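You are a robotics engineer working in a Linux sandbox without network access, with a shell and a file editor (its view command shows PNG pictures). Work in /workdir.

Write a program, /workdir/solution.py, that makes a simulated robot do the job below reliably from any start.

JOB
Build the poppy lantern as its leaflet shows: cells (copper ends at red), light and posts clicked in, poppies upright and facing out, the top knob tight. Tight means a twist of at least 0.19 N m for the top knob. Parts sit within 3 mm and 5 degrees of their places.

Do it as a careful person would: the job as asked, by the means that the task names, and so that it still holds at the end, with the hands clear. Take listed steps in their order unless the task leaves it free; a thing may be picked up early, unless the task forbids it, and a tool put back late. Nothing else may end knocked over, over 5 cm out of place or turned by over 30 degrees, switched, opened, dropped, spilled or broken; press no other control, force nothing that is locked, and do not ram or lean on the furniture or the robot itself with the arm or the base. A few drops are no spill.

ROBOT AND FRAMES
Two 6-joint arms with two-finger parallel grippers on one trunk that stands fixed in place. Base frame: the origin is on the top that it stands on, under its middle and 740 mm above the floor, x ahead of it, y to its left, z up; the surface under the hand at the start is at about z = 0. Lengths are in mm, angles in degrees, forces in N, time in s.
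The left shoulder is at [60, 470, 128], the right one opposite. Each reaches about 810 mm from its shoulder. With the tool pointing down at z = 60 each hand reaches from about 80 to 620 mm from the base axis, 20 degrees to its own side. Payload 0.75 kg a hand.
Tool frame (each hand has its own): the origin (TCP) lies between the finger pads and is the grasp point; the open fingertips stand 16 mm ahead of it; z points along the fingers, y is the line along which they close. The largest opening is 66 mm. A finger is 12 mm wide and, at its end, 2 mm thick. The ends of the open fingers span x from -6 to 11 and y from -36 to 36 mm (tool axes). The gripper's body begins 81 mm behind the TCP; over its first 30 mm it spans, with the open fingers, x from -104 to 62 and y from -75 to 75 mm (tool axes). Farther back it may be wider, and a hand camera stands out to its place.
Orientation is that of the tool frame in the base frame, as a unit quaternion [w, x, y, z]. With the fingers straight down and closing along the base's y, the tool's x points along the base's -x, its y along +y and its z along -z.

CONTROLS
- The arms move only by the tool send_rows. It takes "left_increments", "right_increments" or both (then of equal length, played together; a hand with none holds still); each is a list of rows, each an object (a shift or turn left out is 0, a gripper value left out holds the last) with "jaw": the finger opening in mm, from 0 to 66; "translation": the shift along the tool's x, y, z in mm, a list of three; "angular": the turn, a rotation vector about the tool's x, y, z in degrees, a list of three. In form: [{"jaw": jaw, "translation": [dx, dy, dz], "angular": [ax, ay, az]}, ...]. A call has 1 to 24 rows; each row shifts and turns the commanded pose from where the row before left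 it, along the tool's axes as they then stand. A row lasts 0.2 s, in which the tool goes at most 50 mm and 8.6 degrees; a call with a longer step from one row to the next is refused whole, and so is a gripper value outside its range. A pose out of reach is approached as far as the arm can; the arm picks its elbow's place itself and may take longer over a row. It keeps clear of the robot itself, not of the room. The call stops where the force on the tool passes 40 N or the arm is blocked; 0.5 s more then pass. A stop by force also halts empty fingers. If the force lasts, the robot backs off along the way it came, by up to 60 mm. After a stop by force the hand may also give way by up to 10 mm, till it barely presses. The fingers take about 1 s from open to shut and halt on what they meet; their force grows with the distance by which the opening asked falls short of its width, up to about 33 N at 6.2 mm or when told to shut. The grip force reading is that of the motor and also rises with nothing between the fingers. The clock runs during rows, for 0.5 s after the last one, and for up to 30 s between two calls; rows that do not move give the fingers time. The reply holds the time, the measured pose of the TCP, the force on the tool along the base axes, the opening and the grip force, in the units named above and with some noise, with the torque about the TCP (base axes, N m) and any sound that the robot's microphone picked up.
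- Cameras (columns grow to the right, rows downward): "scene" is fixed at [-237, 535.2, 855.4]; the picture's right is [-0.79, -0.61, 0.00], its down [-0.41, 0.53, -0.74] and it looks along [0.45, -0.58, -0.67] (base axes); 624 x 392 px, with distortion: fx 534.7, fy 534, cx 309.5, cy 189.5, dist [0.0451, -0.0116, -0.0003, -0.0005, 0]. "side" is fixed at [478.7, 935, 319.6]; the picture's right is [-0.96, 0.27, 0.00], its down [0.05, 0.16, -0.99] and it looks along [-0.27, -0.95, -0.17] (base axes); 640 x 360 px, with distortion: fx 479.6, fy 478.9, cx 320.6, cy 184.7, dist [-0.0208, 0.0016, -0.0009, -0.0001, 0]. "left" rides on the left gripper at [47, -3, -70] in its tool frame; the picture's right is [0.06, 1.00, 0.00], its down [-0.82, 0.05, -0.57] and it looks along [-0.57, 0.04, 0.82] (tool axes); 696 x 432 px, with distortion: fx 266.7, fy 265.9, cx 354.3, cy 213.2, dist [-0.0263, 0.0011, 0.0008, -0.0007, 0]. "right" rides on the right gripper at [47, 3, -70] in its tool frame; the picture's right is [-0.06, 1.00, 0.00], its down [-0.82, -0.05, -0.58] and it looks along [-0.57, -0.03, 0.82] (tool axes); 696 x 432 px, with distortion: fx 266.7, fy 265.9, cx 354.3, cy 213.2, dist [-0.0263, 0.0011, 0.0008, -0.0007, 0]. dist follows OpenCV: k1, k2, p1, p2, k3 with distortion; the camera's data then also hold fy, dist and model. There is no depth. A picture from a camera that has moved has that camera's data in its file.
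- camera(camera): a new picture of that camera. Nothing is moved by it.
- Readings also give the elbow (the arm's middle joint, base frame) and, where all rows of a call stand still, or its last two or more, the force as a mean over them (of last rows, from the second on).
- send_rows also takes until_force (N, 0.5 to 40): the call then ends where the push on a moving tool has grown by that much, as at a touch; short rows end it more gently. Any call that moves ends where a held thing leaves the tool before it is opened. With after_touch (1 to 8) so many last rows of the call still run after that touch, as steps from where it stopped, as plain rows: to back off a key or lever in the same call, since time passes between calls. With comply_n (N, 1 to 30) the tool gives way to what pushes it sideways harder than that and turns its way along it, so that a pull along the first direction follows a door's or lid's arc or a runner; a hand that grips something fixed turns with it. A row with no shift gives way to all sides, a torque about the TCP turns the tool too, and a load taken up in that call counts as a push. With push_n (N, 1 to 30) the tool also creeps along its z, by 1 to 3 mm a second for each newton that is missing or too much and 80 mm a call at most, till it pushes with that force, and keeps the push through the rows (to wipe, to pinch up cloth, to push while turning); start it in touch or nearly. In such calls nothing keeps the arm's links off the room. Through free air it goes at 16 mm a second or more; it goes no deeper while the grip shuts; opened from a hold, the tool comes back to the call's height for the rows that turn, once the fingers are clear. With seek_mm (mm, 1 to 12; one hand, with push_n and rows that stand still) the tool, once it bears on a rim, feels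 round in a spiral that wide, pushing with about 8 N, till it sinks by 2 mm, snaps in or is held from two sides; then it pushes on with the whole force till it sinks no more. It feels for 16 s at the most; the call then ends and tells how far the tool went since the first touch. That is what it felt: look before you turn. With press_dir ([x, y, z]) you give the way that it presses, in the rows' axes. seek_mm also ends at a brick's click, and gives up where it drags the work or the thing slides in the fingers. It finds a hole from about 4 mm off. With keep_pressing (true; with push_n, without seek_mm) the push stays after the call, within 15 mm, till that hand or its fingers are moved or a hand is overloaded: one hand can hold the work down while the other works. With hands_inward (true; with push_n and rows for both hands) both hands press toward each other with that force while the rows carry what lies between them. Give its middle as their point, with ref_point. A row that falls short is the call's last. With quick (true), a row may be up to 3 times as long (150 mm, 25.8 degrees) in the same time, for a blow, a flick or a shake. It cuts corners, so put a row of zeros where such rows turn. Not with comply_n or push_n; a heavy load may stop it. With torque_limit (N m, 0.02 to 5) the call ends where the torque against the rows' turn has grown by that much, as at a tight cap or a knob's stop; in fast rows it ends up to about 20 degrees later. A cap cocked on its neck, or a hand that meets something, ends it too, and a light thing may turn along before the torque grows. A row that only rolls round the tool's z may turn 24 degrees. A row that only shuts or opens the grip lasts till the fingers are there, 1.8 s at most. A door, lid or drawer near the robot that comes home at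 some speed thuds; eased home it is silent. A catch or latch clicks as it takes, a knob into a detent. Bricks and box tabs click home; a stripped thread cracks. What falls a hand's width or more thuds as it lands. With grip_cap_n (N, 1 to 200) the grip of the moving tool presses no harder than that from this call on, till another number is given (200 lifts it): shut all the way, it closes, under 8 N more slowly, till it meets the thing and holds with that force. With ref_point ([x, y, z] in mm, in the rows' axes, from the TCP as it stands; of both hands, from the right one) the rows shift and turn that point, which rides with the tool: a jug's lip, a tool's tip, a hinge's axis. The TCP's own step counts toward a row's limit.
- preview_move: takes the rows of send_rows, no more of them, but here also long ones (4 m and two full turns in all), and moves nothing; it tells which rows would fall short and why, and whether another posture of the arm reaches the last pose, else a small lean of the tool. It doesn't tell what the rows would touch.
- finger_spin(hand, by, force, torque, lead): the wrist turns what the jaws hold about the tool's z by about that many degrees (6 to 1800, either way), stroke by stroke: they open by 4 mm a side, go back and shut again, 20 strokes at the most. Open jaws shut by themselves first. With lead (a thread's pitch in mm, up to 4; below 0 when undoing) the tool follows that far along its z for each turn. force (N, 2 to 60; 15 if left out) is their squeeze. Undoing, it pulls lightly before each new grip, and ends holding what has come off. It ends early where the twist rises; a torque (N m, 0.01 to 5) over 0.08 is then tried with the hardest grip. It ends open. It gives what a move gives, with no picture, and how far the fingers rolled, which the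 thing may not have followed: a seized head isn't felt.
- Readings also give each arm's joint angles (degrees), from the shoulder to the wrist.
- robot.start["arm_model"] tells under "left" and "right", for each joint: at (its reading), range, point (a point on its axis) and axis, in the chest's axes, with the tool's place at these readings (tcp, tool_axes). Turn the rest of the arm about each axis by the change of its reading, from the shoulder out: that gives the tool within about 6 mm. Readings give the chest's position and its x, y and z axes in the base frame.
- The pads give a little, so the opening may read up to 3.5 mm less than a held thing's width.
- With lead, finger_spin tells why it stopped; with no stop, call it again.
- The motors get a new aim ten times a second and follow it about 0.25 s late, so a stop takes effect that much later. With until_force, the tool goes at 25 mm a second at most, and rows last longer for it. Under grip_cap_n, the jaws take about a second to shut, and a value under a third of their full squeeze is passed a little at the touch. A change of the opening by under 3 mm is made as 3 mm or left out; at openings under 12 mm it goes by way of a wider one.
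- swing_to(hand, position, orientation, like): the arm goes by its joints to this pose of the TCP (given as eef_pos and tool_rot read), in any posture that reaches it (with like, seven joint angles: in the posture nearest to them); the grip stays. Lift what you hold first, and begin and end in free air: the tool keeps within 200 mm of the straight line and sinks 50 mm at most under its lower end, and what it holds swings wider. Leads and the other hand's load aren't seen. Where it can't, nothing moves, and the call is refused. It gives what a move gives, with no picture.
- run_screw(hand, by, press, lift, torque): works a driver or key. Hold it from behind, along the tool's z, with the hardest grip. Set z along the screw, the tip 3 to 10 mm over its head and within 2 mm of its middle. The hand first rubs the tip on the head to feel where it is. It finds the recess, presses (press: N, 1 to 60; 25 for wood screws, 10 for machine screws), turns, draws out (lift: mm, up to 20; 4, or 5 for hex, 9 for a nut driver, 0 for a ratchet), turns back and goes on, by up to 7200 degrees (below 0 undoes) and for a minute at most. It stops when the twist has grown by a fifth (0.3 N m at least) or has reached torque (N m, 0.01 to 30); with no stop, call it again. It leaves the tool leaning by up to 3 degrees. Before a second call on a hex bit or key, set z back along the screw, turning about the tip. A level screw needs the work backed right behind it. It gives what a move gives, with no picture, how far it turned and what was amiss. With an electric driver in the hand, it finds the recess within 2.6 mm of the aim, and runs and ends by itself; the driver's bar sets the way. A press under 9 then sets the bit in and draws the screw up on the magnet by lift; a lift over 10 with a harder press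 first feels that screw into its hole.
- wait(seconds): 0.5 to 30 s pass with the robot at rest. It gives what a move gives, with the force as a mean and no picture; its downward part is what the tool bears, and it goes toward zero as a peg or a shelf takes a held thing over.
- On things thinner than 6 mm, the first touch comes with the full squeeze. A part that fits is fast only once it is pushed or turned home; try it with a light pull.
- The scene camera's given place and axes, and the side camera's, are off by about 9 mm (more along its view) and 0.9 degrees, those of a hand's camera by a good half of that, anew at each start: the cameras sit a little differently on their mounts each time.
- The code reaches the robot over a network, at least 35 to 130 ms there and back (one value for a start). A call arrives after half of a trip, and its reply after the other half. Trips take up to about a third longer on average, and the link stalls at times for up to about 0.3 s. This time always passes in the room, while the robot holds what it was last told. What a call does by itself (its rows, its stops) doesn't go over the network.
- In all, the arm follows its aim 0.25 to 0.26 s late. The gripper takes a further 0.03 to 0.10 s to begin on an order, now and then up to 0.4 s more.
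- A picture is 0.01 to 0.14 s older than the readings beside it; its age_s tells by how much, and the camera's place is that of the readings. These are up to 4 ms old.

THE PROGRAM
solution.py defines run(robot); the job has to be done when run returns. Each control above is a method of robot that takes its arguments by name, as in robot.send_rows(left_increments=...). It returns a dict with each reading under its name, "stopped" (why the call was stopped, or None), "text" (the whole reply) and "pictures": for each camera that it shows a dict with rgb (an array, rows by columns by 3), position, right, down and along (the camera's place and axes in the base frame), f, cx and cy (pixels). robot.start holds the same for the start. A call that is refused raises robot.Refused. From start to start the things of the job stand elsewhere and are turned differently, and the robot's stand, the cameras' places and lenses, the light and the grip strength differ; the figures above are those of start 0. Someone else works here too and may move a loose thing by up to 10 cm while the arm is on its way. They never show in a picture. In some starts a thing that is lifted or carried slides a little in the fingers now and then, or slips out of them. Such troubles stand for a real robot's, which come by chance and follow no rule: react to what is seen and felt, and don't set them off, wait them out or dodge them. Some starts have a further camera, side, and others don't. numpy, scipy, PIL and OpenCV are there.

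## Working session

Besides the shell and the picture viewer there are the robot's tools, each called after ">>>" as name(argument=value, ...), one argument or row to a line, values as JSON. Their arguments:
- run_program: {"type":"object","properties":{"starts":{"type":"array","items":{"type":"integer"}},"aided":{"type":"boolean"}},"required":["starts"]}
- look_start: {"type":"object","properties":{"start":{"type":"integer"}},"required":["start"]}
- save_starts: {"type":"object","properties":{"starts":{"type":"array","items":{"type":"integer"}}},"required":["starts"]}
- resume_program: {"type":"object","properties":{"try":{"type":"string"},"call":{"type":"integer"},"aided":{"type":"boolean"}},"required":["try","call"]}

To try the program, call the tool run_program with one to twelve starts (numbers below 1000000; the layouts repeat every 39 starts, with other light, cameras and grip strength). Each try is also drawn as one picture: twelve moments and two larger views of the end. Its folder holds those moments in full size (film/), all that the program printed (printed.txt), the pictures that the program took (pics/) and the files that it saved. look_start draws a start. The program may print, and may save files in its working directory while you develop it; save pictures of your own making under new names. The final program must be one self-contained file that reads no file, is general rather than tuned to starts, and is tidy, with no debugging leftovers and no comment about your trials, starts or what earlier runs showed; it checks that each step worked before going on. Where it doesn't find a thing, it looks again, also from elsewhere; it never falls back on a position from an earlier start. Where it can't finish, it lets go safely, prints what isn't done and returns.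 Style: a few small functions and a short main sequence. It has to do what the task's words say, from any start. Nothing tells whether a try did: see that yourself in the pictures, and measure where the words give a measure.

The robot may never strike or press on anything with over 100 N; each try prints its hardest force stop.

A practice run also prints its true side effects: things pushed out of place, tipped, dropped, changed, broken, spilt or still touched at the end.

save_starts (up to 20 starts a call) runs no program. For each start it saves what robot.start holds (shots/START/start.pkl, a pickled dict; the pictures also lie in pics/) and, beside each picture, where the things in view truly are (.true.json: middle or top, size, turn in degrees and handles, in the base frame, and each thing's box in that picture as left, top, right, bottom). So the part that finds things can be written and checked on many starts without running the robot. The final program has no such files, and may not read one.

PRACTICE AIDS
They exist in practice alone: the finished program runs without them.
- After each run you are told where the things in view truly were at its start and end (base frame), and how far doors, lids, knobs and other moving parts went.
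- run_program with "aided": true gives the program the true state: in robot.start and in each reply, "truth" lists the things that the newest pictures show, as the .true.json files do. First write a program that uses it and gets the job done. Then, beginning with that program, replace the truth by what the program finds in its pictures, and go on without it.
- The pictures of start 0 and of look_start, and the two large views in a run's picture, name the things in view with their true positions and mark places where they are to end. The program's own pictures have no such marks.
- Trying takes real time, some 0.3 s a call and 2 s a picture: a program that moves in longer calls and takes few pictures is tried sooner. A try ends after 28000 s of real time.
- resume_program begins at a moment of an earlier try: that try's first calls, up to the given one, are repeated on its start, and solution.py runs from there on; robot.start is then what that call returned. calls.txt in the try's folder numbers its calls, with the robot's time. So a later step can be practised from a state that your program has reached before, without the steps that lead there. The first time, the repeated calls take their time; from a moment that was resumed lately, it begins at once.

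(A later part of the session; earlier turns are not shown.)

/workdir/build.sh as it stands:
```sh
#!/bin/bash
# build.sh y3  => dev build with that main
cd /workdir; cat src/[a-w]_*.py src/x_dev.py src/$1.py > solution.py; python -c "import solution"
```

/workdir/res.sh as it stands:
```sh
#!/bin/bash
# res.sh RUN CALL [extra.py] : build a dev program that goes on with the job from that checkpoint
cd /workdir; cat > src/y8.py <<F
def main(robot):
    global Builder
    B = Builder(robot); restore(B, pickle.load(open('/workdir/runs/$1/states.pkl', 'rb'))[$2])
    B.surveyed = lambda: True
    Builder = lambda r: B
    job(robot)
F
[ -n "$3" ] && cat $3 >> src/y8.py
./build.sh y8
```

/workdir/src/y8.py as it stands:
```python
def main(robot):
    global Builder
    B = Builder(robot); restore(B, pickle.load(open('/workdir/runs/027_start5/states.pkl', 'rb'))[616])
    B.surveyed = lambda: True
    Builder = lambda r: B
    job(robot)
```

```bash
cd /workdir && grep -v "^ settle\|^ *$\|anchor\|stroke\| grip " runs/033_start12/printed.txt | cut -c1-130 | head -90; ./res.sh 027_start5 616
```

```text
PLACE lean 12.01 True call 2
 locate base 0.68 759.05 [-0.16 -0.38 -0.65 0.02 0.02 0.18]
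 fine 0.63 71.84 [0.46 -0.24 0.24 -0.21 -0.09 -0.01]
 z 2.5 [0.13 0.18 -0.1 ] [0.6 0.76 2.73] F [1.4 0.7 3.9] w 24.4 32.6
 z -0.5 [0.24 -0.01 -0.14] [0.33 1.33 0.41] F [2.2 3.9 8.3] w 24.4 33.0
 z -3.5 [0.62 -0.2 -0.09] [0.96 2.32 0.3 ] F [3. 5.6 13.3] w 24.4 32.9
 roof 0.7 111.79 [-0.12 -0.44 0.09 0.36 0.15 -0.34] 60.72
 pull 0.32 [0.62 -0.18 -0.24] [0.86 2.22 0.4 ] F [1.1 0.2 3.9] w 24.4 33.7
 pull 2.32 [0.18 0.08 -0.13] [0.22 1.14 0.52] F [-2.1 -6.1 0.8] w 24.4 33.3
 pull 4.32 [0.03 0.12 -0.13] [-0.29 0.44 0.51] F [-2.2 -6.5 -2.2] w 24.4 33.7
 pull 6.32 [-0.41 0.4 -0.16] [-1.14 -1.23 1.32] F [-3.7 -9.3 -5.1] w 24.4 32.8
 pull 8.32 [-0.57 0.44 -0.15] [-1.46 -1.14 2.72] F [-3.7 -8.7 -5.7] w 24.4 33.3
 pull 10.32 [-0.73 0.48 -0.15] [-1.88 -1.44 3.31] F [-2.5 -7.8 -4.3] w 24.4 33.0
 pull 12.32 [-0.63 0.54 -0.12] [-1.69 -1.13 5.63] F [-4. -9.2 -4.8] w 24.4 33.4
 roof 0.73 114.73 [1.35 -0.87 0.15 0.37 0.18 -0.3 ] 65.96
BLOCKED
PLACE lean 12.34 True call 28
 locate base 0.71 716.45 [-0.63 0.27 -0.32 0.26 0.39 -0.04]
 fine 0.63 87.77 [1.54 -1.05 0.45 0.08 -0.25 -0.14]
 z 2.5 [0.13 -0.1 0. ] [0.03 -0.03 3.39] F [1.2 2.5 5. ] w 24.4 32.6
 z -0.5 [0.35 -0.23 -0.11] [0.36 1.15 1.98] F [2.3 3.7 10.9] w 24.4 32.6
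 z -3.5 [0.5 -0.29 0.04] [-0.12 1.84 0.68] F [2.5 4.2 12.7] w 24.4 33.1
 roof 0.73 106.33 [2.28 -0.12 0.4 0.33 -0.13 0.05] 60.03
 pull 0.77 [0.5 -0.29 0.04] [-0.22 1.64 0.78] F [1.2 0.9 4.1] w 24.4 32.9
 pull 2.77 [0.35 -0.25 0.04] [-0.43 1.34 0.78] F [0. -0.4 -0.7] w 24.4 33.1
 pull 4.77 [0.18 -0.2 -0.02] [-0.65 0.75 1.27] F [-2.3 -6.4 -4.5] w 24.4 32.8
 pull 6.77 [-0.25 0.07 0. ] [-1.5 0.16 2.28] F [-4.4 -7.4 -6. ] w 24.4 33.0
 pull 8.77 [-0.31 0.17 0.01] [-1.7 -0.03 2.39] F [-2.1 -2.9 -6.1] w 24.4 32.7
 pull 10.77 [-0.62 0.25 0.02] [-2.14 -0.33 3.79] F [-3.2 -7.7 -6.7] w 24.4 32.5
 roof 0.69 107.2 [2.6 -0.72 4.27 -0.21 1.56 -0.06] 59.18
 z 7.77 [-0.59 0.42 -0.01] [-2.14 -0.22 4.11] F [-4. -6.7 -2. ] w 24.4 33.0
 z 4.77 [-0.36 0.29 -0.13] [-1.41 0.97 3.2 ] F [1.2 2.7 4.2] w 24.4 32.5
 z 1.77 [-0.21 0.23 0.02] [-1.38 1.37 1.51] F [2.2 6.2 5.7] w 24.4 33.5
 z -1.23 [0.1 0.13 0.17] [-1.15 2.36 0.72] F [2.2 5.8 12.3] w 24.4 33.5
 open [-0.06 0.17 0.14] [-1.73 0.66 -3.59] F [1.4 3.9 3.5] w 34.6 0.0
 locate base 0.73 714.76 [0.41 0.13 0.12 0.13 0.17 0.17]
 locate knob 0.62 87.75 [-0.22 -0.86 -0.64 0.04 0.03 0.42]
 wide 0.62 87.72 [-0.16 -0.9 -0.6 0.02 0.06 0.48]
 placed 1 1 [-0.22 -0.86 -0.64 0.04 0.03 0.42]
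PICK tighten right lean 0 True call 63
 locate base 0.71 142.36 [2.21 0.05 0.2 0.27 -0.28 -0. ]
 locate knob 0.69 50.15 [-1.56 -0.33 -0.85 0.01 0.02 1.15]
 locate knob 0.67 99.78 [-0.23 -0.06 -0.27 -0.01 0.01 -0.45]
 shut [-0.15 0.02 -0.25] [-0.35 -0.45 -0.18] F [2. 3.9 7.7] w 24.4 33.3
 roll -2.88 1.08 0.15 24.4 0.1
 roll 1.11 1.09 0.12 24.4 2.2
 roll 21.59 2.61 0.37 24.4 4.5
 open [-0.34 0.15 -19.93] [0.06 -0.33 -4.46] F [0. -1.3 0. ] w 66.0 0.1
 locate base 0.73 146.37 [0.05 -1.2 0.04 -0.19 -0.05 -1.53]
 locate knob 0.66 29.81 [1.03 0.67 -6.11 -0.02 -0.03 30.35]
KNOB [-0.78 0.29 -7.23 -0.01 -0. 31.05]
Done: the lantern is built.
```

>>> resume_program(
  try="027_start5",
  call=616,
  aided=true,
)

```text
start 5: the program ran to its end; ended at 1540 s after 175 calls; force stops 0; side effects: none; picture: runs/034_start5/film.png
truly, at the start (base frame, mm): lantern base middle [157.0, -31.0, 21.0], turned -113.0 degrees; poppy pane middle [166.0, 133.0, 52.0], turned -76.0 degrees; poppy pane middle [201.0, 142.0, 52.0], turned -76.0 degrees; poppy pane middle [241.0, 152.0, 52.0], turned -76.0 degrees; poppy pane middle [276.0, 161.0, 52.0], turned -76.0 degrees; top frame middle [438.0, -201.0, 24.0], turned -97.0 degrees; lantern roof middle [389.0, -21.0, 19.0], turned -105.0 degrees; lantern cell middle [182.0, -215.0, 7.0], turned -117.0 degrees; lantern cell middle [212.0, -151.0, 10.0], turned 151.0 degrees; light stick middle [404.0, -367.0, 10.0], turned -71.0 degrees; grooved post middle [340.0, -161.0, 65.0], turned -93.0 degrees; grooved post middle [338.0, -200.0, 65.0], turned -93.0 degrees; grooved post middle [336.0, -239.0, 65.0], turned -93.0 degrees; grooved post middle [334.0, -278.0, 65.0], turned -93.0 degrees; top knob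 middle [374.0, 126.0, 15.0], turned 167.0 degrees; panel rack middle [221.0, 147.0, 10.0], turned -76.0 degrees
truly, at the end (base frame, mm): lantern base middle [157.0, -30.0, 21.0], turned -114.0 degrees; poppy pane middle [115.0, -12.0, 74.0], turned -114.0 degrees; poppy pane middle [176.0, 11.0, 74.0], turned 156.0 degrees; poppy pane middle [199.0, -49.0, 74.0], turned 66.0 degrees; poppy pane middle [138.0, -72.0, 74.0], turned -24.0 degrees; top frame middle [156.0, -30.0, 146.0], turned -25.0 degrees; lantern roof middle [156.0, -29.0, 145.0], turned -115.0 degrees; lantern cell middle [180.0, -41.0, 37.0], turned -115.0 degrees; lantern cell middle [133.0, -20.0, 37.0], turned -114.0 degrees; light stick middle [157.0, -30.0, 52.0], turned -26.0 degrees; grooved post middle [96.0, -54.0, 73.0], turned -114.0 degrees; grooved post middle [133.0, 31.0, 73.0], turned -114.0 degrees; grooved post middle [180.0, -91.0, 73.0], turned -114.0 degrees; grooved post middle [217.0, -7.0, 73.0], turned -113.0 degrees; top knob middle [156.0, -30.0, 178.0], turned 97.0 degrees; motor driver middle [326.0, 345.0, 22.0], turned -90.0 degrees
```

```bash
cd /workdir && grep -v "^ settle\|^ *$\|anchor\| grip " runs/034_start5/printed.txt | cut -c1-130 | head -70
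```

```text
PLACE lean 1.01 True call 2
 locate base 0.7 865.54 [0.46 -0.15 -1.08 0.07 0.13 0.02]
 fine 0.68 68.91 [-0.35 -0.82 0.14 -0.2 -0.05 0.28]
 z 2.5 [-0.1 -0.17 0.21] [0.31 0.04 2.45] F [0.3 -2.9 4.5] w 24.5 32.4
 z -0.5 [-0.1 -0.17 0.17] [0.52 -0.14 -0.25] F [0.9 -3.8 6.2] w 24.5 33.3
 z -3.5 [-0.42 -0.33 0.06] [0.33 -0.75 -0.84] F [2.6 -13.7 13.5] w 24.5 33.2
 roof 0.76 129.49 [-0.76 -0.73 -1.1 0.16 0.2 -0.08] 63.4
 pull -0.74 [-0.34 -0.25 0.07] [0.23 -0.45 -0.75] F [-3.5 16.8 -3.5] w 24.5 33.1
 pull 1.26 [-0.18 -0.25 0.08] [0.22 -0.45 -0.74] F [-3.9 15.9 -7.1] w 24.5 32.9
 pull 3.26 [0.06 -0.17 0.1 ] [-0.09 -0.35 -0.54] F [-3. 16.4 -8.3] w 24.5 33.1
 pull 5.26 [0.23 -0.17 0.05] [0.1 0.34 1.67] F [-3.5 17. -9.1] w 24.5 33.0
 pull 7.26 [0.22 -0.16 0.08] [-0.22 0.12 3.77] F [-3.9 18.3 -8.1] w 24.5 33.2
 roof 0.76 129.76 [-0.75 -0.95 3.39 0.25 -0.46 -0.02] 63.41
 z 4.26 [0.22 -0.17 0.05] [0.09 -0.06 1.37] F [0.9 -5.9 2.9] w 24.5 32.9
 z 1.26 [0.23 -0.17 -0.04] [0.19 -1.04 -0.55] F [3.9 -15.3 11.2] w 24.5 33.1
 open [0.47 -0.09 0.04] [0.59 0.27 -0.73] F [-4.4 16.5 -6.2] w 34.6 0.1
 locate base 0.7 869.42 [-0.81 -0.08 -0.42 0.07 0.22 -0.17]
 locate knob 0.72 88.24 [-0.29 -0.65 -0.55 0.08 -0.09 0.77]
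 placed 1 1 [-0.29 -0.65 -0.55 0.08 -0.09 0.77]
PICK tighten right lean 0 True call 34
 locate base 0.76 154.35 [0.69 0.05 0.13 0.26 -0.28 0.39]
 locate knob 0.67 46.0 [-0.6 0.11 -2.42 -0.04 0. 1.47]
 locate knob 0.65 94.74 [0.06 0.06 0.83 -0. -0.04 0.12]
 shut [0.1 0.17 -0.26] [-0.05 0.25 -0.87] F [0.6 -3.8 3.1] w 24.1 33.3
 stroke [159.48 -25.49 185.64] 24.5 1.6
 stroke [159.57 -25.2 185.21] 24.5 3.1
 stroke [158.76 -25.6 185.09] 24.5 -0.3
 stroke [159.48 -25.29 184.52] 24.5 -0.1
 stroke [159.48 -25.09 184.22] 24.5 5.3
 stroke [158.97 -25.7 183.98] 24.5 0.8
 stroke [158.98 -25.2 184.12] 24.5 5.8
 stroke [158.86 -25.3 184.29] 24.5 1.2
 roll 2.13 2.11 0.31 24.5 -0.5
 roll 5.81 2.43 0.38 24.5 -0.3
 open [-0.57 -0.07 -19.75] [-0.37 0.52 -3.78] F [0.3 0. 1. ] w 66.1 0.1
 locate base 0.76 171.48 [0.32 -0.33 -0.02 -0.15 -0.08 -1.42]
 locate knob 0.69 44.42 [1.11 0.24 -3.8 0.01 0.09 -13.23]
KNOB [0.57 0.45 -5.39 -0.02 0.05 -11.65]
Done: the lantern is built.
CELL [180.0, -41.0, 37.0] 3 [30.0, 45.0] -115.0
CELL [133.0, -20.0, 37.0] 11 [29.0, 46.0] -114.0
```

```bash
cd /workdir && ./build.sh y4
```

```text
(no output)
```

>>> run_program(
  starts=[8,10,32,7,25,37,20,30],
  aided=true,
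)

```text
start 8: the program ran to its end; ended at 1858 s after 943 calls; force stops 0; side effects: none; picture: runs/035_start8/film.png
truly, at the start (base frame, mm): lantern base middle [124.0, -138.0, 21.0], turned -61.0 degrees; poppy pane middle [148.0, 29.0, 52.0], turned -80.0 degrees; poppy pane middle [184.0, 35.0, 52.0], turned -80.0 degrees; poppy pane middle [224.0, 42.0, 52.0], turned -80.0 degrees; poppy pane middle [259.0, 48.0, 52.0], turned -80.0 degrees; top frame middle [401.0, -332.0, 24.0], turned 93.0 degrees; lantern roof middle [381.0, -154.0, 19.0], turned 11.0 degrees; lantern cell middle [114.0, -293.0, 7.0], turned 77.0 degrees; lantern cell middle [240.0, -285.0, 17.0], turned -87.0 degrees; light stick middle [-8.0, -322.0, 10.0], turned -164.0 degrees; grooved post middle [287.0, -259.0, 65.0], turned -87.0 degrees; grooved post middle [289.0, -298.0, 65.0], turned -87.0 degrees; grooved post middle [291.0, -337.0, 65.0], turned -87.0 degrees; grooved post middle [294.0, -376.0, 65.0], turned -87.0 degrees; top knob middle [343.0, -23.0, 15.0], turned 160.0 degrees; panel rack middle [204.0, 38.0, 10.0], turned -80.0 degrees
truly, at the end (base frame, mm): lantern base middle [122.0, -136.0, 21.0], turned -63.0 degrees; poppy pane middle [81.0, -156.0, 74.0], turned -63.0 degrees; poppy pane middle [101.0, -94.0, 74.0], turned -153.0 degrees; poppy pane middle [143.0, -176.0, 74.0], turned 27.0 degrees; poppy pane middle [163.0, -114.0, 74.0], turned 117.0 degrees; top frame middle [122.0, -135.0, 146.0], turned 116.0 degrees; lantern roof middle [121.0, -135.0, 145.0], turned 26.0 degrees; lantern cell middle [99.0, -147.0, 37.0], turned -63.0 degrees; light stick middle [122.0, -135.0, 52.0], turned -62.0 degrees;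 grooved post middle [60.0, -116.0, 73.0], turned -63.0 degrees; grooved post middle [142.0, -74.0, 73.0], turned -63.0 degrees; grooved post middle [102.0, -197.0, 73.0], turned -63.0 degrees; grooved post middle [184.0, -156.0, 73.0], turned -63.0 degrees; top knob middle [122.0, -135.0, 178.0], turned -172.0 degrees; spacer sleeve middle [360.0, 406.0, 26.0], turned 90.0 degrees; motor driver middle [276.0, 365.0, 22.0], turned -90.0 degrees

start 10: the program ran to its end; ended at 2205 s after 856 calls; force stops 0; side effects: lt panel4 is still touched; picture: runs/035_start10/film.png
truly, at the start (base frame, mm): lantern base middle [237.0, -47.0, 21.0], turned 42.0 degrees; poppy pane middle [266.0, 160.0, 52.0], turned -114.0 degrees; poppy pane middle [299.0, 145.0, 52.0], turned -114.0 degrees; poppy pane middle [336.0, 129.0, 52.0], turned -114.0 degrees; poppy pane middle [369.0, 114.0, 52.0], turned -114.0 degrees; top frame middle [435.0, -261.0, 24.0], turned -101.0 degrees; lantern roof middle [414.0, -29.0, 19.0], turned -78.0 degrees; lantern cell middle [239.0, -190.0, 17.0], turned -90.0 degrees; lantern cell middle [282.0, -190.0, 17.0], turned -90.0 degrees; light stick middle [184.0, -375.0, 10.0], turned -68.0 degrees; grooved post middle [330.0, -166.0, 65.0], turned -90.0 degrees; grooved post middle [330.0, -205.0, 65.0], turned -90.0 degrees; grooved post middle [330.0, -244.0, 65.0], turned -90.0 degrees; grooved post middle [330.0, -283.0, 65.0], turned -90.0 degrees; top knob middle [435.0, 106.0, 15.0], turned -47.0 degrees; panel rack middle [318.0, 137.0, 10.0], turned -114.0 degrees
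truly, at the end (base frame, mm): lantern base middle [223.0, -68.0, 21.0], turned 55.0 degrees; poppy pane middle [147.0, -267.0, 2.0], turned 92.0 degrees; poppy pane middle [249.0, -31.0, 74.0], turned 145.0 degrees; poppy pane middle [185.0, -42.0, 74.0], turned -125.0 degrees; poppy pane middle [305.0, 126.0, 233.0], turned 94.0 degrees; top frame middle [435.0, -261.0, 24.0], turned -101.0 degrees; lantern roof middle [414.0, -29.0, 19.0], turned -78.0 degrees; lantern cell middle [202.0, -54.0, 37.0], turned 54.0 degrees; lantern cell middle [245.0, -83.0, 38.0], turned 55.0 degrees; light stick middle [223.0, -68.0, 52.0], turned 148.0 degrees; grooved post middle [159.0, -80.0, 73.0], turned -125.0 degrees; grooved post middle [212.0, -4.0, 73.0], turned -35.0 degrees; grooved post middle [235.0, -132.0, 73.0], turned -125.0 degrees; grooved post middle [287.0, -57.0, 73.0], turned -125.0 degrees; top knob middle [435.0, 106.0, 15.0], turned -47.0 degrees; motor driver middle [326.0, 345.0, 22.0], turned -90.0 degrees

start 32: the program ran to its end; ended at 775 s after 337 calls; force stops 0; side effects: none; picture: runs/035_start32/film.png
truly, at the start (base frame, mm): lantern base middle [255.0, -83.0, 21.0], turned -74.0 degrees; poppy pane middle [219.0, 75.0, 52.0], turned -87.0 degrees; poppy pane middle [255.0, 77.0, 52.0], turned -87.0 degrees; poppy pane middle [295.0, 80.0, 52.0], turned -87.0 degrees; poppy pane middle [331.0, 82.0, 52.0], turned -87.0 degrees; top frame middle [421.0, -322.0, 24.0], turned 161.0 degrees; lantern roof middle [425.0, -65.0, 19.0], turned -85.0 degrees; lantern cell middle [94.0, -145.0, 7.0], turned -138.0 degrees; lantern cell middle [192.0, -239.0, 17.0], turned -89.0 degrees; light stick middle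 [146.0, -350.0, 16.0], turned -177.0 degrees; grooved post middle [239.0, -215.0, 65.0], turned -89.0 degrees; grooved post middle [240.0, -254.0, 65.0], turned -89.0 degrees; grooved post middle [241.0, -293.0, 65.0], turned -89.0 degrees; grooved post middle [242.0, -332.0, 65.0], turned -89.0 degrees; top knob middle [403.0, 53.0, 15.0], turned 78.0 degrees; spacer sleeve middle [410.0, 456.0, 26.0], turned 90.0 degrees
truly, at the end (base frame, mm): lantern base middle [255.0, -83.0, 21.0], turned -73.0 degrees; poppy pane middle [219.0, 75.0, 52.0], turned -87.0 degrees; poppy pane middle [255.0, 77.0, 52.0], turned -87.0 degrees; poppy pane middle [295.0, 80.0, 52.0], turned -87.0 degrees; poppy pane middle [331.0, 82.0, 52.0], turned -87.0 degrees; top frame middle [421.0, -322.0, 24.0], turned 161.0 degrees; lantern roof middle [425.0, -65.0, 19.0], turned -85.0 degrees; lantern cell middle [281.0, -75.0, 37.0], turned -74.0 degrees; lantern cell middle [231.0, -90.0, 37.0], turned -73.0 degrees; light stick middle [145.0, -370.0, 10.0], turned -95.0 degrees; grooved post middle [239.0, -215.0, 65.0], turned -89.0 degrees; grooved post middle [240.0, -254.0, 65.0], turned -89.0 degrees; grooved post middle [241.0, -293.0, 65.0], turned -89.0 degrees; grooved post middle [242.0, -332.0, 65.0], turned -89.0 degrees; top knob middle [403.0, 53.0, 15.0], turned 78.0 degrees; motor driver middle [326.0, 415.0, 22.0], turned -90.0 degrees

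start 7: the program ran to its end; ended at 1449 s after 793 calls; force stops 0; side effects: none; picture: runs/035_start7/film.png
truly, at the start (base frame, mm): lantern base middle [290.0, -79.0, 21.0], turned -102.0 degrees; poppy pane middle [206.0, 89.0, 52.0], turned -62.0 degrees; poppy pane middle [238.0, 106.0, 52.0], turned -62.0 degrees; poppy pane middle [274.0, 125.0, 52.0], turned -62.0 degrees; poppy pane middle [306.0, 142.0, 52.0], turned -62.0 degrees; top frame middle [413.0, -293.0, 24.0], turned 99.0 degrees; lantern roof middle [445.0, -115.0, 19.0], turned -90.0 degrees; lantern cell middle [140.0, -89.0, 7.0], turned 0.0 degrees; lantern cell middle [248.0, -211.0, 17.0], turned -93.0 degrees; light stick middle [260.0, -376.0, 10.0], turned 103.0 degrees; grooved post middle [298.0, -191.0, 65.0], turned -93.0 degrees; grooved post middle [295.0, -229.0, 65.0], turned -93.0 degrees; grooved post middle [293.0, -268.0, 65.0], turned -93.0 degrees; grooved post middle [291.0, -307.0, 65.0], turned -93.0 degrees; top knob middle [446.0, 0.0, 15.0], turned 113.0 degrees; panel rack middle [256.0, 115.0, 10.0], turned -62.0 degrees
truly, at the end (base frame, mm): lantern base middle [290.0, -78.0, 21.0], turned -102.0 degrees; poppy pane middle [244.0, -67.0, 74.0], turned -102.0 degrees; poppy pane middle [280.0, -122.0, 74.0], turned -12.0 degrees; poppy pane middle [300.0, -33.0, 74.0], turned 168.0 degrees; poppy pane middle [335.0, -87.0, 74.0], turned 78.0 degrees; top frame middle [290.0, -77.0, 146.0], turned 167.0 degrees; lantern roof middle [290.0, -77.0, 145.0], turned -104.0 degrees; lantern cell middle [315.0, -83.0, 37.0], turned -103.0 degrees; lantern cell middle [264.0, -72.0, 37.0], turned -103.0 degrees; light stick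 middle [290.0, -77.0, 52.0], turned 168.0 degrees; grooved post middle [325.0, -132.0, 73.0], turned -103.0 degrees; grooved post middle [344.0, -42.0, 73.0], turned -103.0 degrees; grooved post middle [235.0, -113.0, 73.0], turned -102.0 degrees; grooved post middle [255.0, -23.0, 73.0], turned -103.0 degrees; top knob middle [290.0, -77.0, 178.0], turned 106.0 degrees; motor driver middle [326.0, 375.0, 22.0], turned -90.0 degrees

start 25: the program ran to its end; ended at 1983 s after 878 calls; force stops 0; side effects: none; picture: runs/035_start25/film.png
truly, at the start (base frame, mm): lantern base middle [185.0, -42.0, 21.0], turned 91.0 degrees; poppy pane middle [172.0, 157.0, 52.0], turned -123.0 degrees; poppy pane middle [202.0, 137.0, 52.0], turned -123.0 degrees; poppy pane middle [236.0, 115.0, 52.0], turned -123.0 degrees; poppy pane middle [267.0, 95.0, 52.0], turned -123.0 degrees; top frame middle [401.0, -238.0, 24.0], turned -92.0 degrees; lantern roof middle [350.0, -65.0, 19.0], turned -90.0 degrees; lantern cell middle [133.0, -186.0, 7.0], turned -68.0 degrees; lantern cell middle [258.0, -194.0, 17.0], turned -94.0 degrees; light stick middle [234.0, -309.0, 14.0], turned -128.0 degrees; grooved post middle [307.0, -174.0, 65.0], turned -94.0 degrees; grooved post middle [304.0, -213.0, 65.0], turned -94.0 degrees; grooved post middle [302.0, -251.0, 65.0], turned -94.0 degrees; grooved post middle [299.0, -290.0, 65.0], turned -94.0 degrees; top knob middle [350.0, 52.0, 15.0], turned -63.0 degrees; panel rack middle [219.0, 126.0, 10.0], turned -123.0 degrees
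truly, at the end (base frame, mm): lantern base middle [184.0, -49.0, 21.0], turned 84.0 degrees; poppy pane middle [179.0, -94.0, 74.0], turned -6.0 degrees; poppy pane middle [229.0, -53.0, 74.0], turned 84.0 degrees; poppy pane middle [138.0, -44.0, 74.0], turned -96.0 degrees; poppy pane middle [188.0, -3.0, 74.0], turned 174.0 degrees; top frame middle [160.0, -43.0, 152.0], turned -98.0 degrees; lantern roof middle [350.0, -65.0, 19.0], turned -90.0 degrees; lantern cell middle [209.0, -52.0, 38.0], turned 85.0 degrees; light stick middle [184.0, -49.0, 52.0], turned -7.0 degrees; grooved post middle [234.0, -8.0, 73.0], turned -96.0 degrees; grooved post middle [225.0, -99.0, 73.0], turned -96.0 degrees; grooved post middle [133.0, -90.0, 73.0], turned -96.0 degrees; grooved post middle [142.0, 1.0, 73.0], turned -96.0 degrees; top knob middle [350.0, 52.0, 15.0], turned -63.0 degrees; motor driver middle [276.0, 385.0, 22.0], turned -90.0 degrees; motor driver middle [276.0, 425.0, 22.0], turned -90.0 degrees

start 37: the program ran to its end; ended at 2135 s after 898 calls; force stops 0; side effects: lt panel3 is still touched; picture: runs/035_start37/film.png
truly, at the start (base frame, mm): lantern base middle [187.0, -80.0, 21.0], turned -163.0 degrees; poppy pane middle [270.0, 71.0, 52.0], turned -69.0 degrees; poppy pane middle [303.0, 84.0, 52.0], turned -69.0 degrees; poppy pane middle [341.0, 99.0, 52.0], turned -69.0 degrees; poppy pane middle [375.0, 112.0, 52.0], turned -69.0 degrees; top frame middle [467.0, -369.0, 24.0], turned 15.0 degrees; lantern roof middle [406.0, -111.0, 19.0], turned -119.0 degrees; lantern cell middle [78.0, -105.0, 7.0], turned -107.0 degrees; lantern cell middle [170.0, -276.0, 7.0], turned 94.0 degrees; light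 stick middle [103.0, -246.0, 10.0], turned -101.0 degrees; grooved post middle [333.0, -253.0, 65.0], turned -99.0 degrees; grooved post middle [327.0, -291.0, 65.0], turned -99.0 degrees; grooved post middle [320.0, -329.0, 65.0], turned -99.0 degrees; grooved post middle [314.0, -368.0, 65.0], turned -99.0 degrees; top knob middle [475.0, 49.0, 15.0], turned 144.0 degrees; spacer sleeve middle [410.0, 456.0, 26.0], turned 90.0 degrees
truly, at the end (base frame, mm): lantern base middle [188.0, -79.0, 21.0], turned -163.0 degrees; poppy pane middle [144.0, -92.0, 74.0], turned -73.0 degrees; poppy pane middle [175.0, -35.0, 74.0], turned -163.0 degrees; poppy pane middle [290.0, 60.0, 84.0], turned 104.0 degrees; poppy pane middle [376.0, 109.0, 52.0], turned -69.0 degrees; top frame middle [467.0, -369.0, 24.0], turned 15.0 degrees; lantern roof middle [406.0, -111.0, 19.0], turned -119.0 degrees; lantern cell middle [180.0, -54.0, 37.0], turned -163.0 degrees; lantern cell middle [195.0, -104.0, 37.0], turned -164.0 degrees; light stick middle [188.0, -79.0, 52.0], turned -74.0 degrees; grooved post middle [218.0, -22.0, 73.0], turned -73.0 degrees; grooved post middle [157.0, -137.0, 73.0], turned -73.0 degrees; grooved post middle [245.0, -110.0, 73.0], turned 17.0 degrees; grooved post middle [130.0, -49.0, 73.0], turned 17.0 degrees; top knob middle [475.0, 49.0, 15.0], turned 144.0 degrees; panel rack middle [322.0, 88.0, 10.0], turned -69.0 degrees

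start 20: the program ran to its end; ended at 1431 s after 746 calls; force stops 0; side effects: none; picture: runs/035_start20/film.png
truly, at the start (base frame, mm): lantern base middle [259.0, -164.0, 21.0], turned -94.0 degrees; poppy pane middle [172.0, -14.0, 52.0], turned -65.0 degrees; poppy pane middle [205.0, 1.0, 52.0], turned -65.0 degrees; poppy pane middle [242.0, 18.0, 52.0], turned -65.0 degrees; poppy pane middle [274.0, 34.0, 52.0], turned -65.0 degrees; top frame middle [514.0, -483.0, 24.0], turned -102.0 degrees; lantern roof middle [432.0, -251.0, 19.0], turned -73.0 degrees; lantern cell middle [138.0, -287.0, 7.0], turned 75.0 degrees; lantern cell middle [255.0, -383.0, 17.0], turned -83.0 degrees; light stick middle [106.0, -180.0, 10.0], turned 61.0 degrees; grooved post middle [300.0, -354.0, 65.0], turned -83.0 degrees; grooved post middle [305.0, -393.0, 65.0], turned -83.0 degrees; grooved post middle [309.0, -431.0, 65.0], turned -83.0 degrees; grooved post middle [314.0, -470.0, 65.0], turned -83.0 degrees; top knob middle [486.0, -63.0, 15.0], turned 39.0 degrees; panel rack middle [223.0, 10.0, 10.0], turned -65.0 degrees
truly, at the end (base frame, mm): lantern base middle [259.0, -163.0, 21.0], turned -94.0 degrees; poppy pane middle [213.0, -160.0, 74.0], turned -94.0 degrees; poppy pane middle [262.0, -117.0, 74.0], turned 176.0 degrees; poppy pane middle [305.0, -166.0, 74.0], turned 86.0 degrees; poppy pane middle [257.0, -209.0, 74.0], turned -4.0 degrees; top frame middle [259.0, -163.0, 146.0], turned -4.0 degrees; lantern roof middle [259.0, -163.0, 145.0], turned -5.0 degrees; lantern cell middle [285.0, -165.0, 37.0], turned -93.0 degrees; lantern cell middle [233.0, -162.0, 37.0], turned -94.0 degrees; light stick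 middle [259.0, -163.0, 52.0], turned 176.0 degrees; grooved post middle [302.0, -212.0, 73.0], turned -5.0 degrees; grooved post middle [308.0, -120.0, 73.0], turned -4.0 degrees; grooved post middle [216.0, -114.0, 73.0], turned -94.0 degrees; grooved post middle [210.0, -206.0, 73.0], turned -4.0 degrees; top knob middle [259.0, -163.0, 178.0], turned 26.0 degrees; parts stand middle [256.0, -418.0, 10.0], turned -84.0 degrees

start 30: the program ran to its end; ended at 1940 s after 958 calls; force stops 0; side effects: none; picture: runs/035_start30/film.png
truly, at the start (base frame, mm): lantern base middle [284.0, -83.0, 21.0], turned -88.0 degrees; poppy pane middle [165.0, 50.0, 52.0], turned -62.0 degrees; poppy pane middle [197.0, 67.0, 52.0], turned -62.0 degrees; poppy pane middle [233.0, 86.0, 52.0], turned -62.0 degrees; poppy pane middle [265.0, 103.0, 52.0], turned -62.0 degrees; top frame middle [422.0, -248.0, 24.0], turned 87.0 degrees; lantern roof middle [433.0, -92.0, 19.0], turned -96.0 degrees; lantern cell middle [135.0, -242.0, 7.0], turned 38.0 degrees; lantern cell middle [252.0, -211.0, 13.0], turned 79.0 degrees; light stick middle [215.0, -356.0, 16.0], turned -90.0 degrees; grooved post middle [294.0, -222.0, 65.0], turned -80.0 degrees; grooved post middle [301.0, -261.0, 65.0], turned -80.0 degrees; grooved post middle [309.0, -299.0, 65.0], turned -80.0 degrees; grooved post middle [316.0, -337.0, 65.0], turned -80.0 degrees; top knob middle [380.0, 16.0, 15.0], turned 50.0 degrees; panel rack middle [215.0, 76.0, 10.0], turned -62.0 degrees
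truly, at the end (base frame, mm): lantern base middle [284.0, -82.0, 21.0], turned -89.0 degrees; poppy pane middle [238.0, -83.0, 74.0], turned -88.0 degrees; poppy pane middle [282.0, -36.0, 74.0], turned -179.0 degrees; poppy pane middle [285.0, -127.0, 74.0], turned 1.0 degrees; poppy pane middle [329.0, -80.0, 74.0], turned 91.0 degrees; top frame middle [283.0, -82.0, 146.0], turned 91.0 degrees; lantern roof middle [283.0, -82.0, 145.0], turned -89.0 degrees; lantern cell middle [258.0, -83.0, 37.0], turned -88.0 degrees; lantern cell middle [310.0, -81.0, 38.0], turned -88.0 degrees; light stick middle [284.0, -82.0, 52.0], turned 2.0 degrees; grooved post middle [331.0, -127.0, 73.0], turned 1.0 degrees; grooved post middle [329.0, -35.0, 73.0], turned -89.0 degrees; grooved post middle [239.0, -129.0, 73.0], turned -89.0 degrees; grooved post middle [237.0, -37.0, 73.0], turned 1.0 degrees; top knob middle [283.0, -82.0, 178.0], turned 30.0 degrees; motor driver middle [326.0, 415.0, 22.0], turned -90.0 degrees
```

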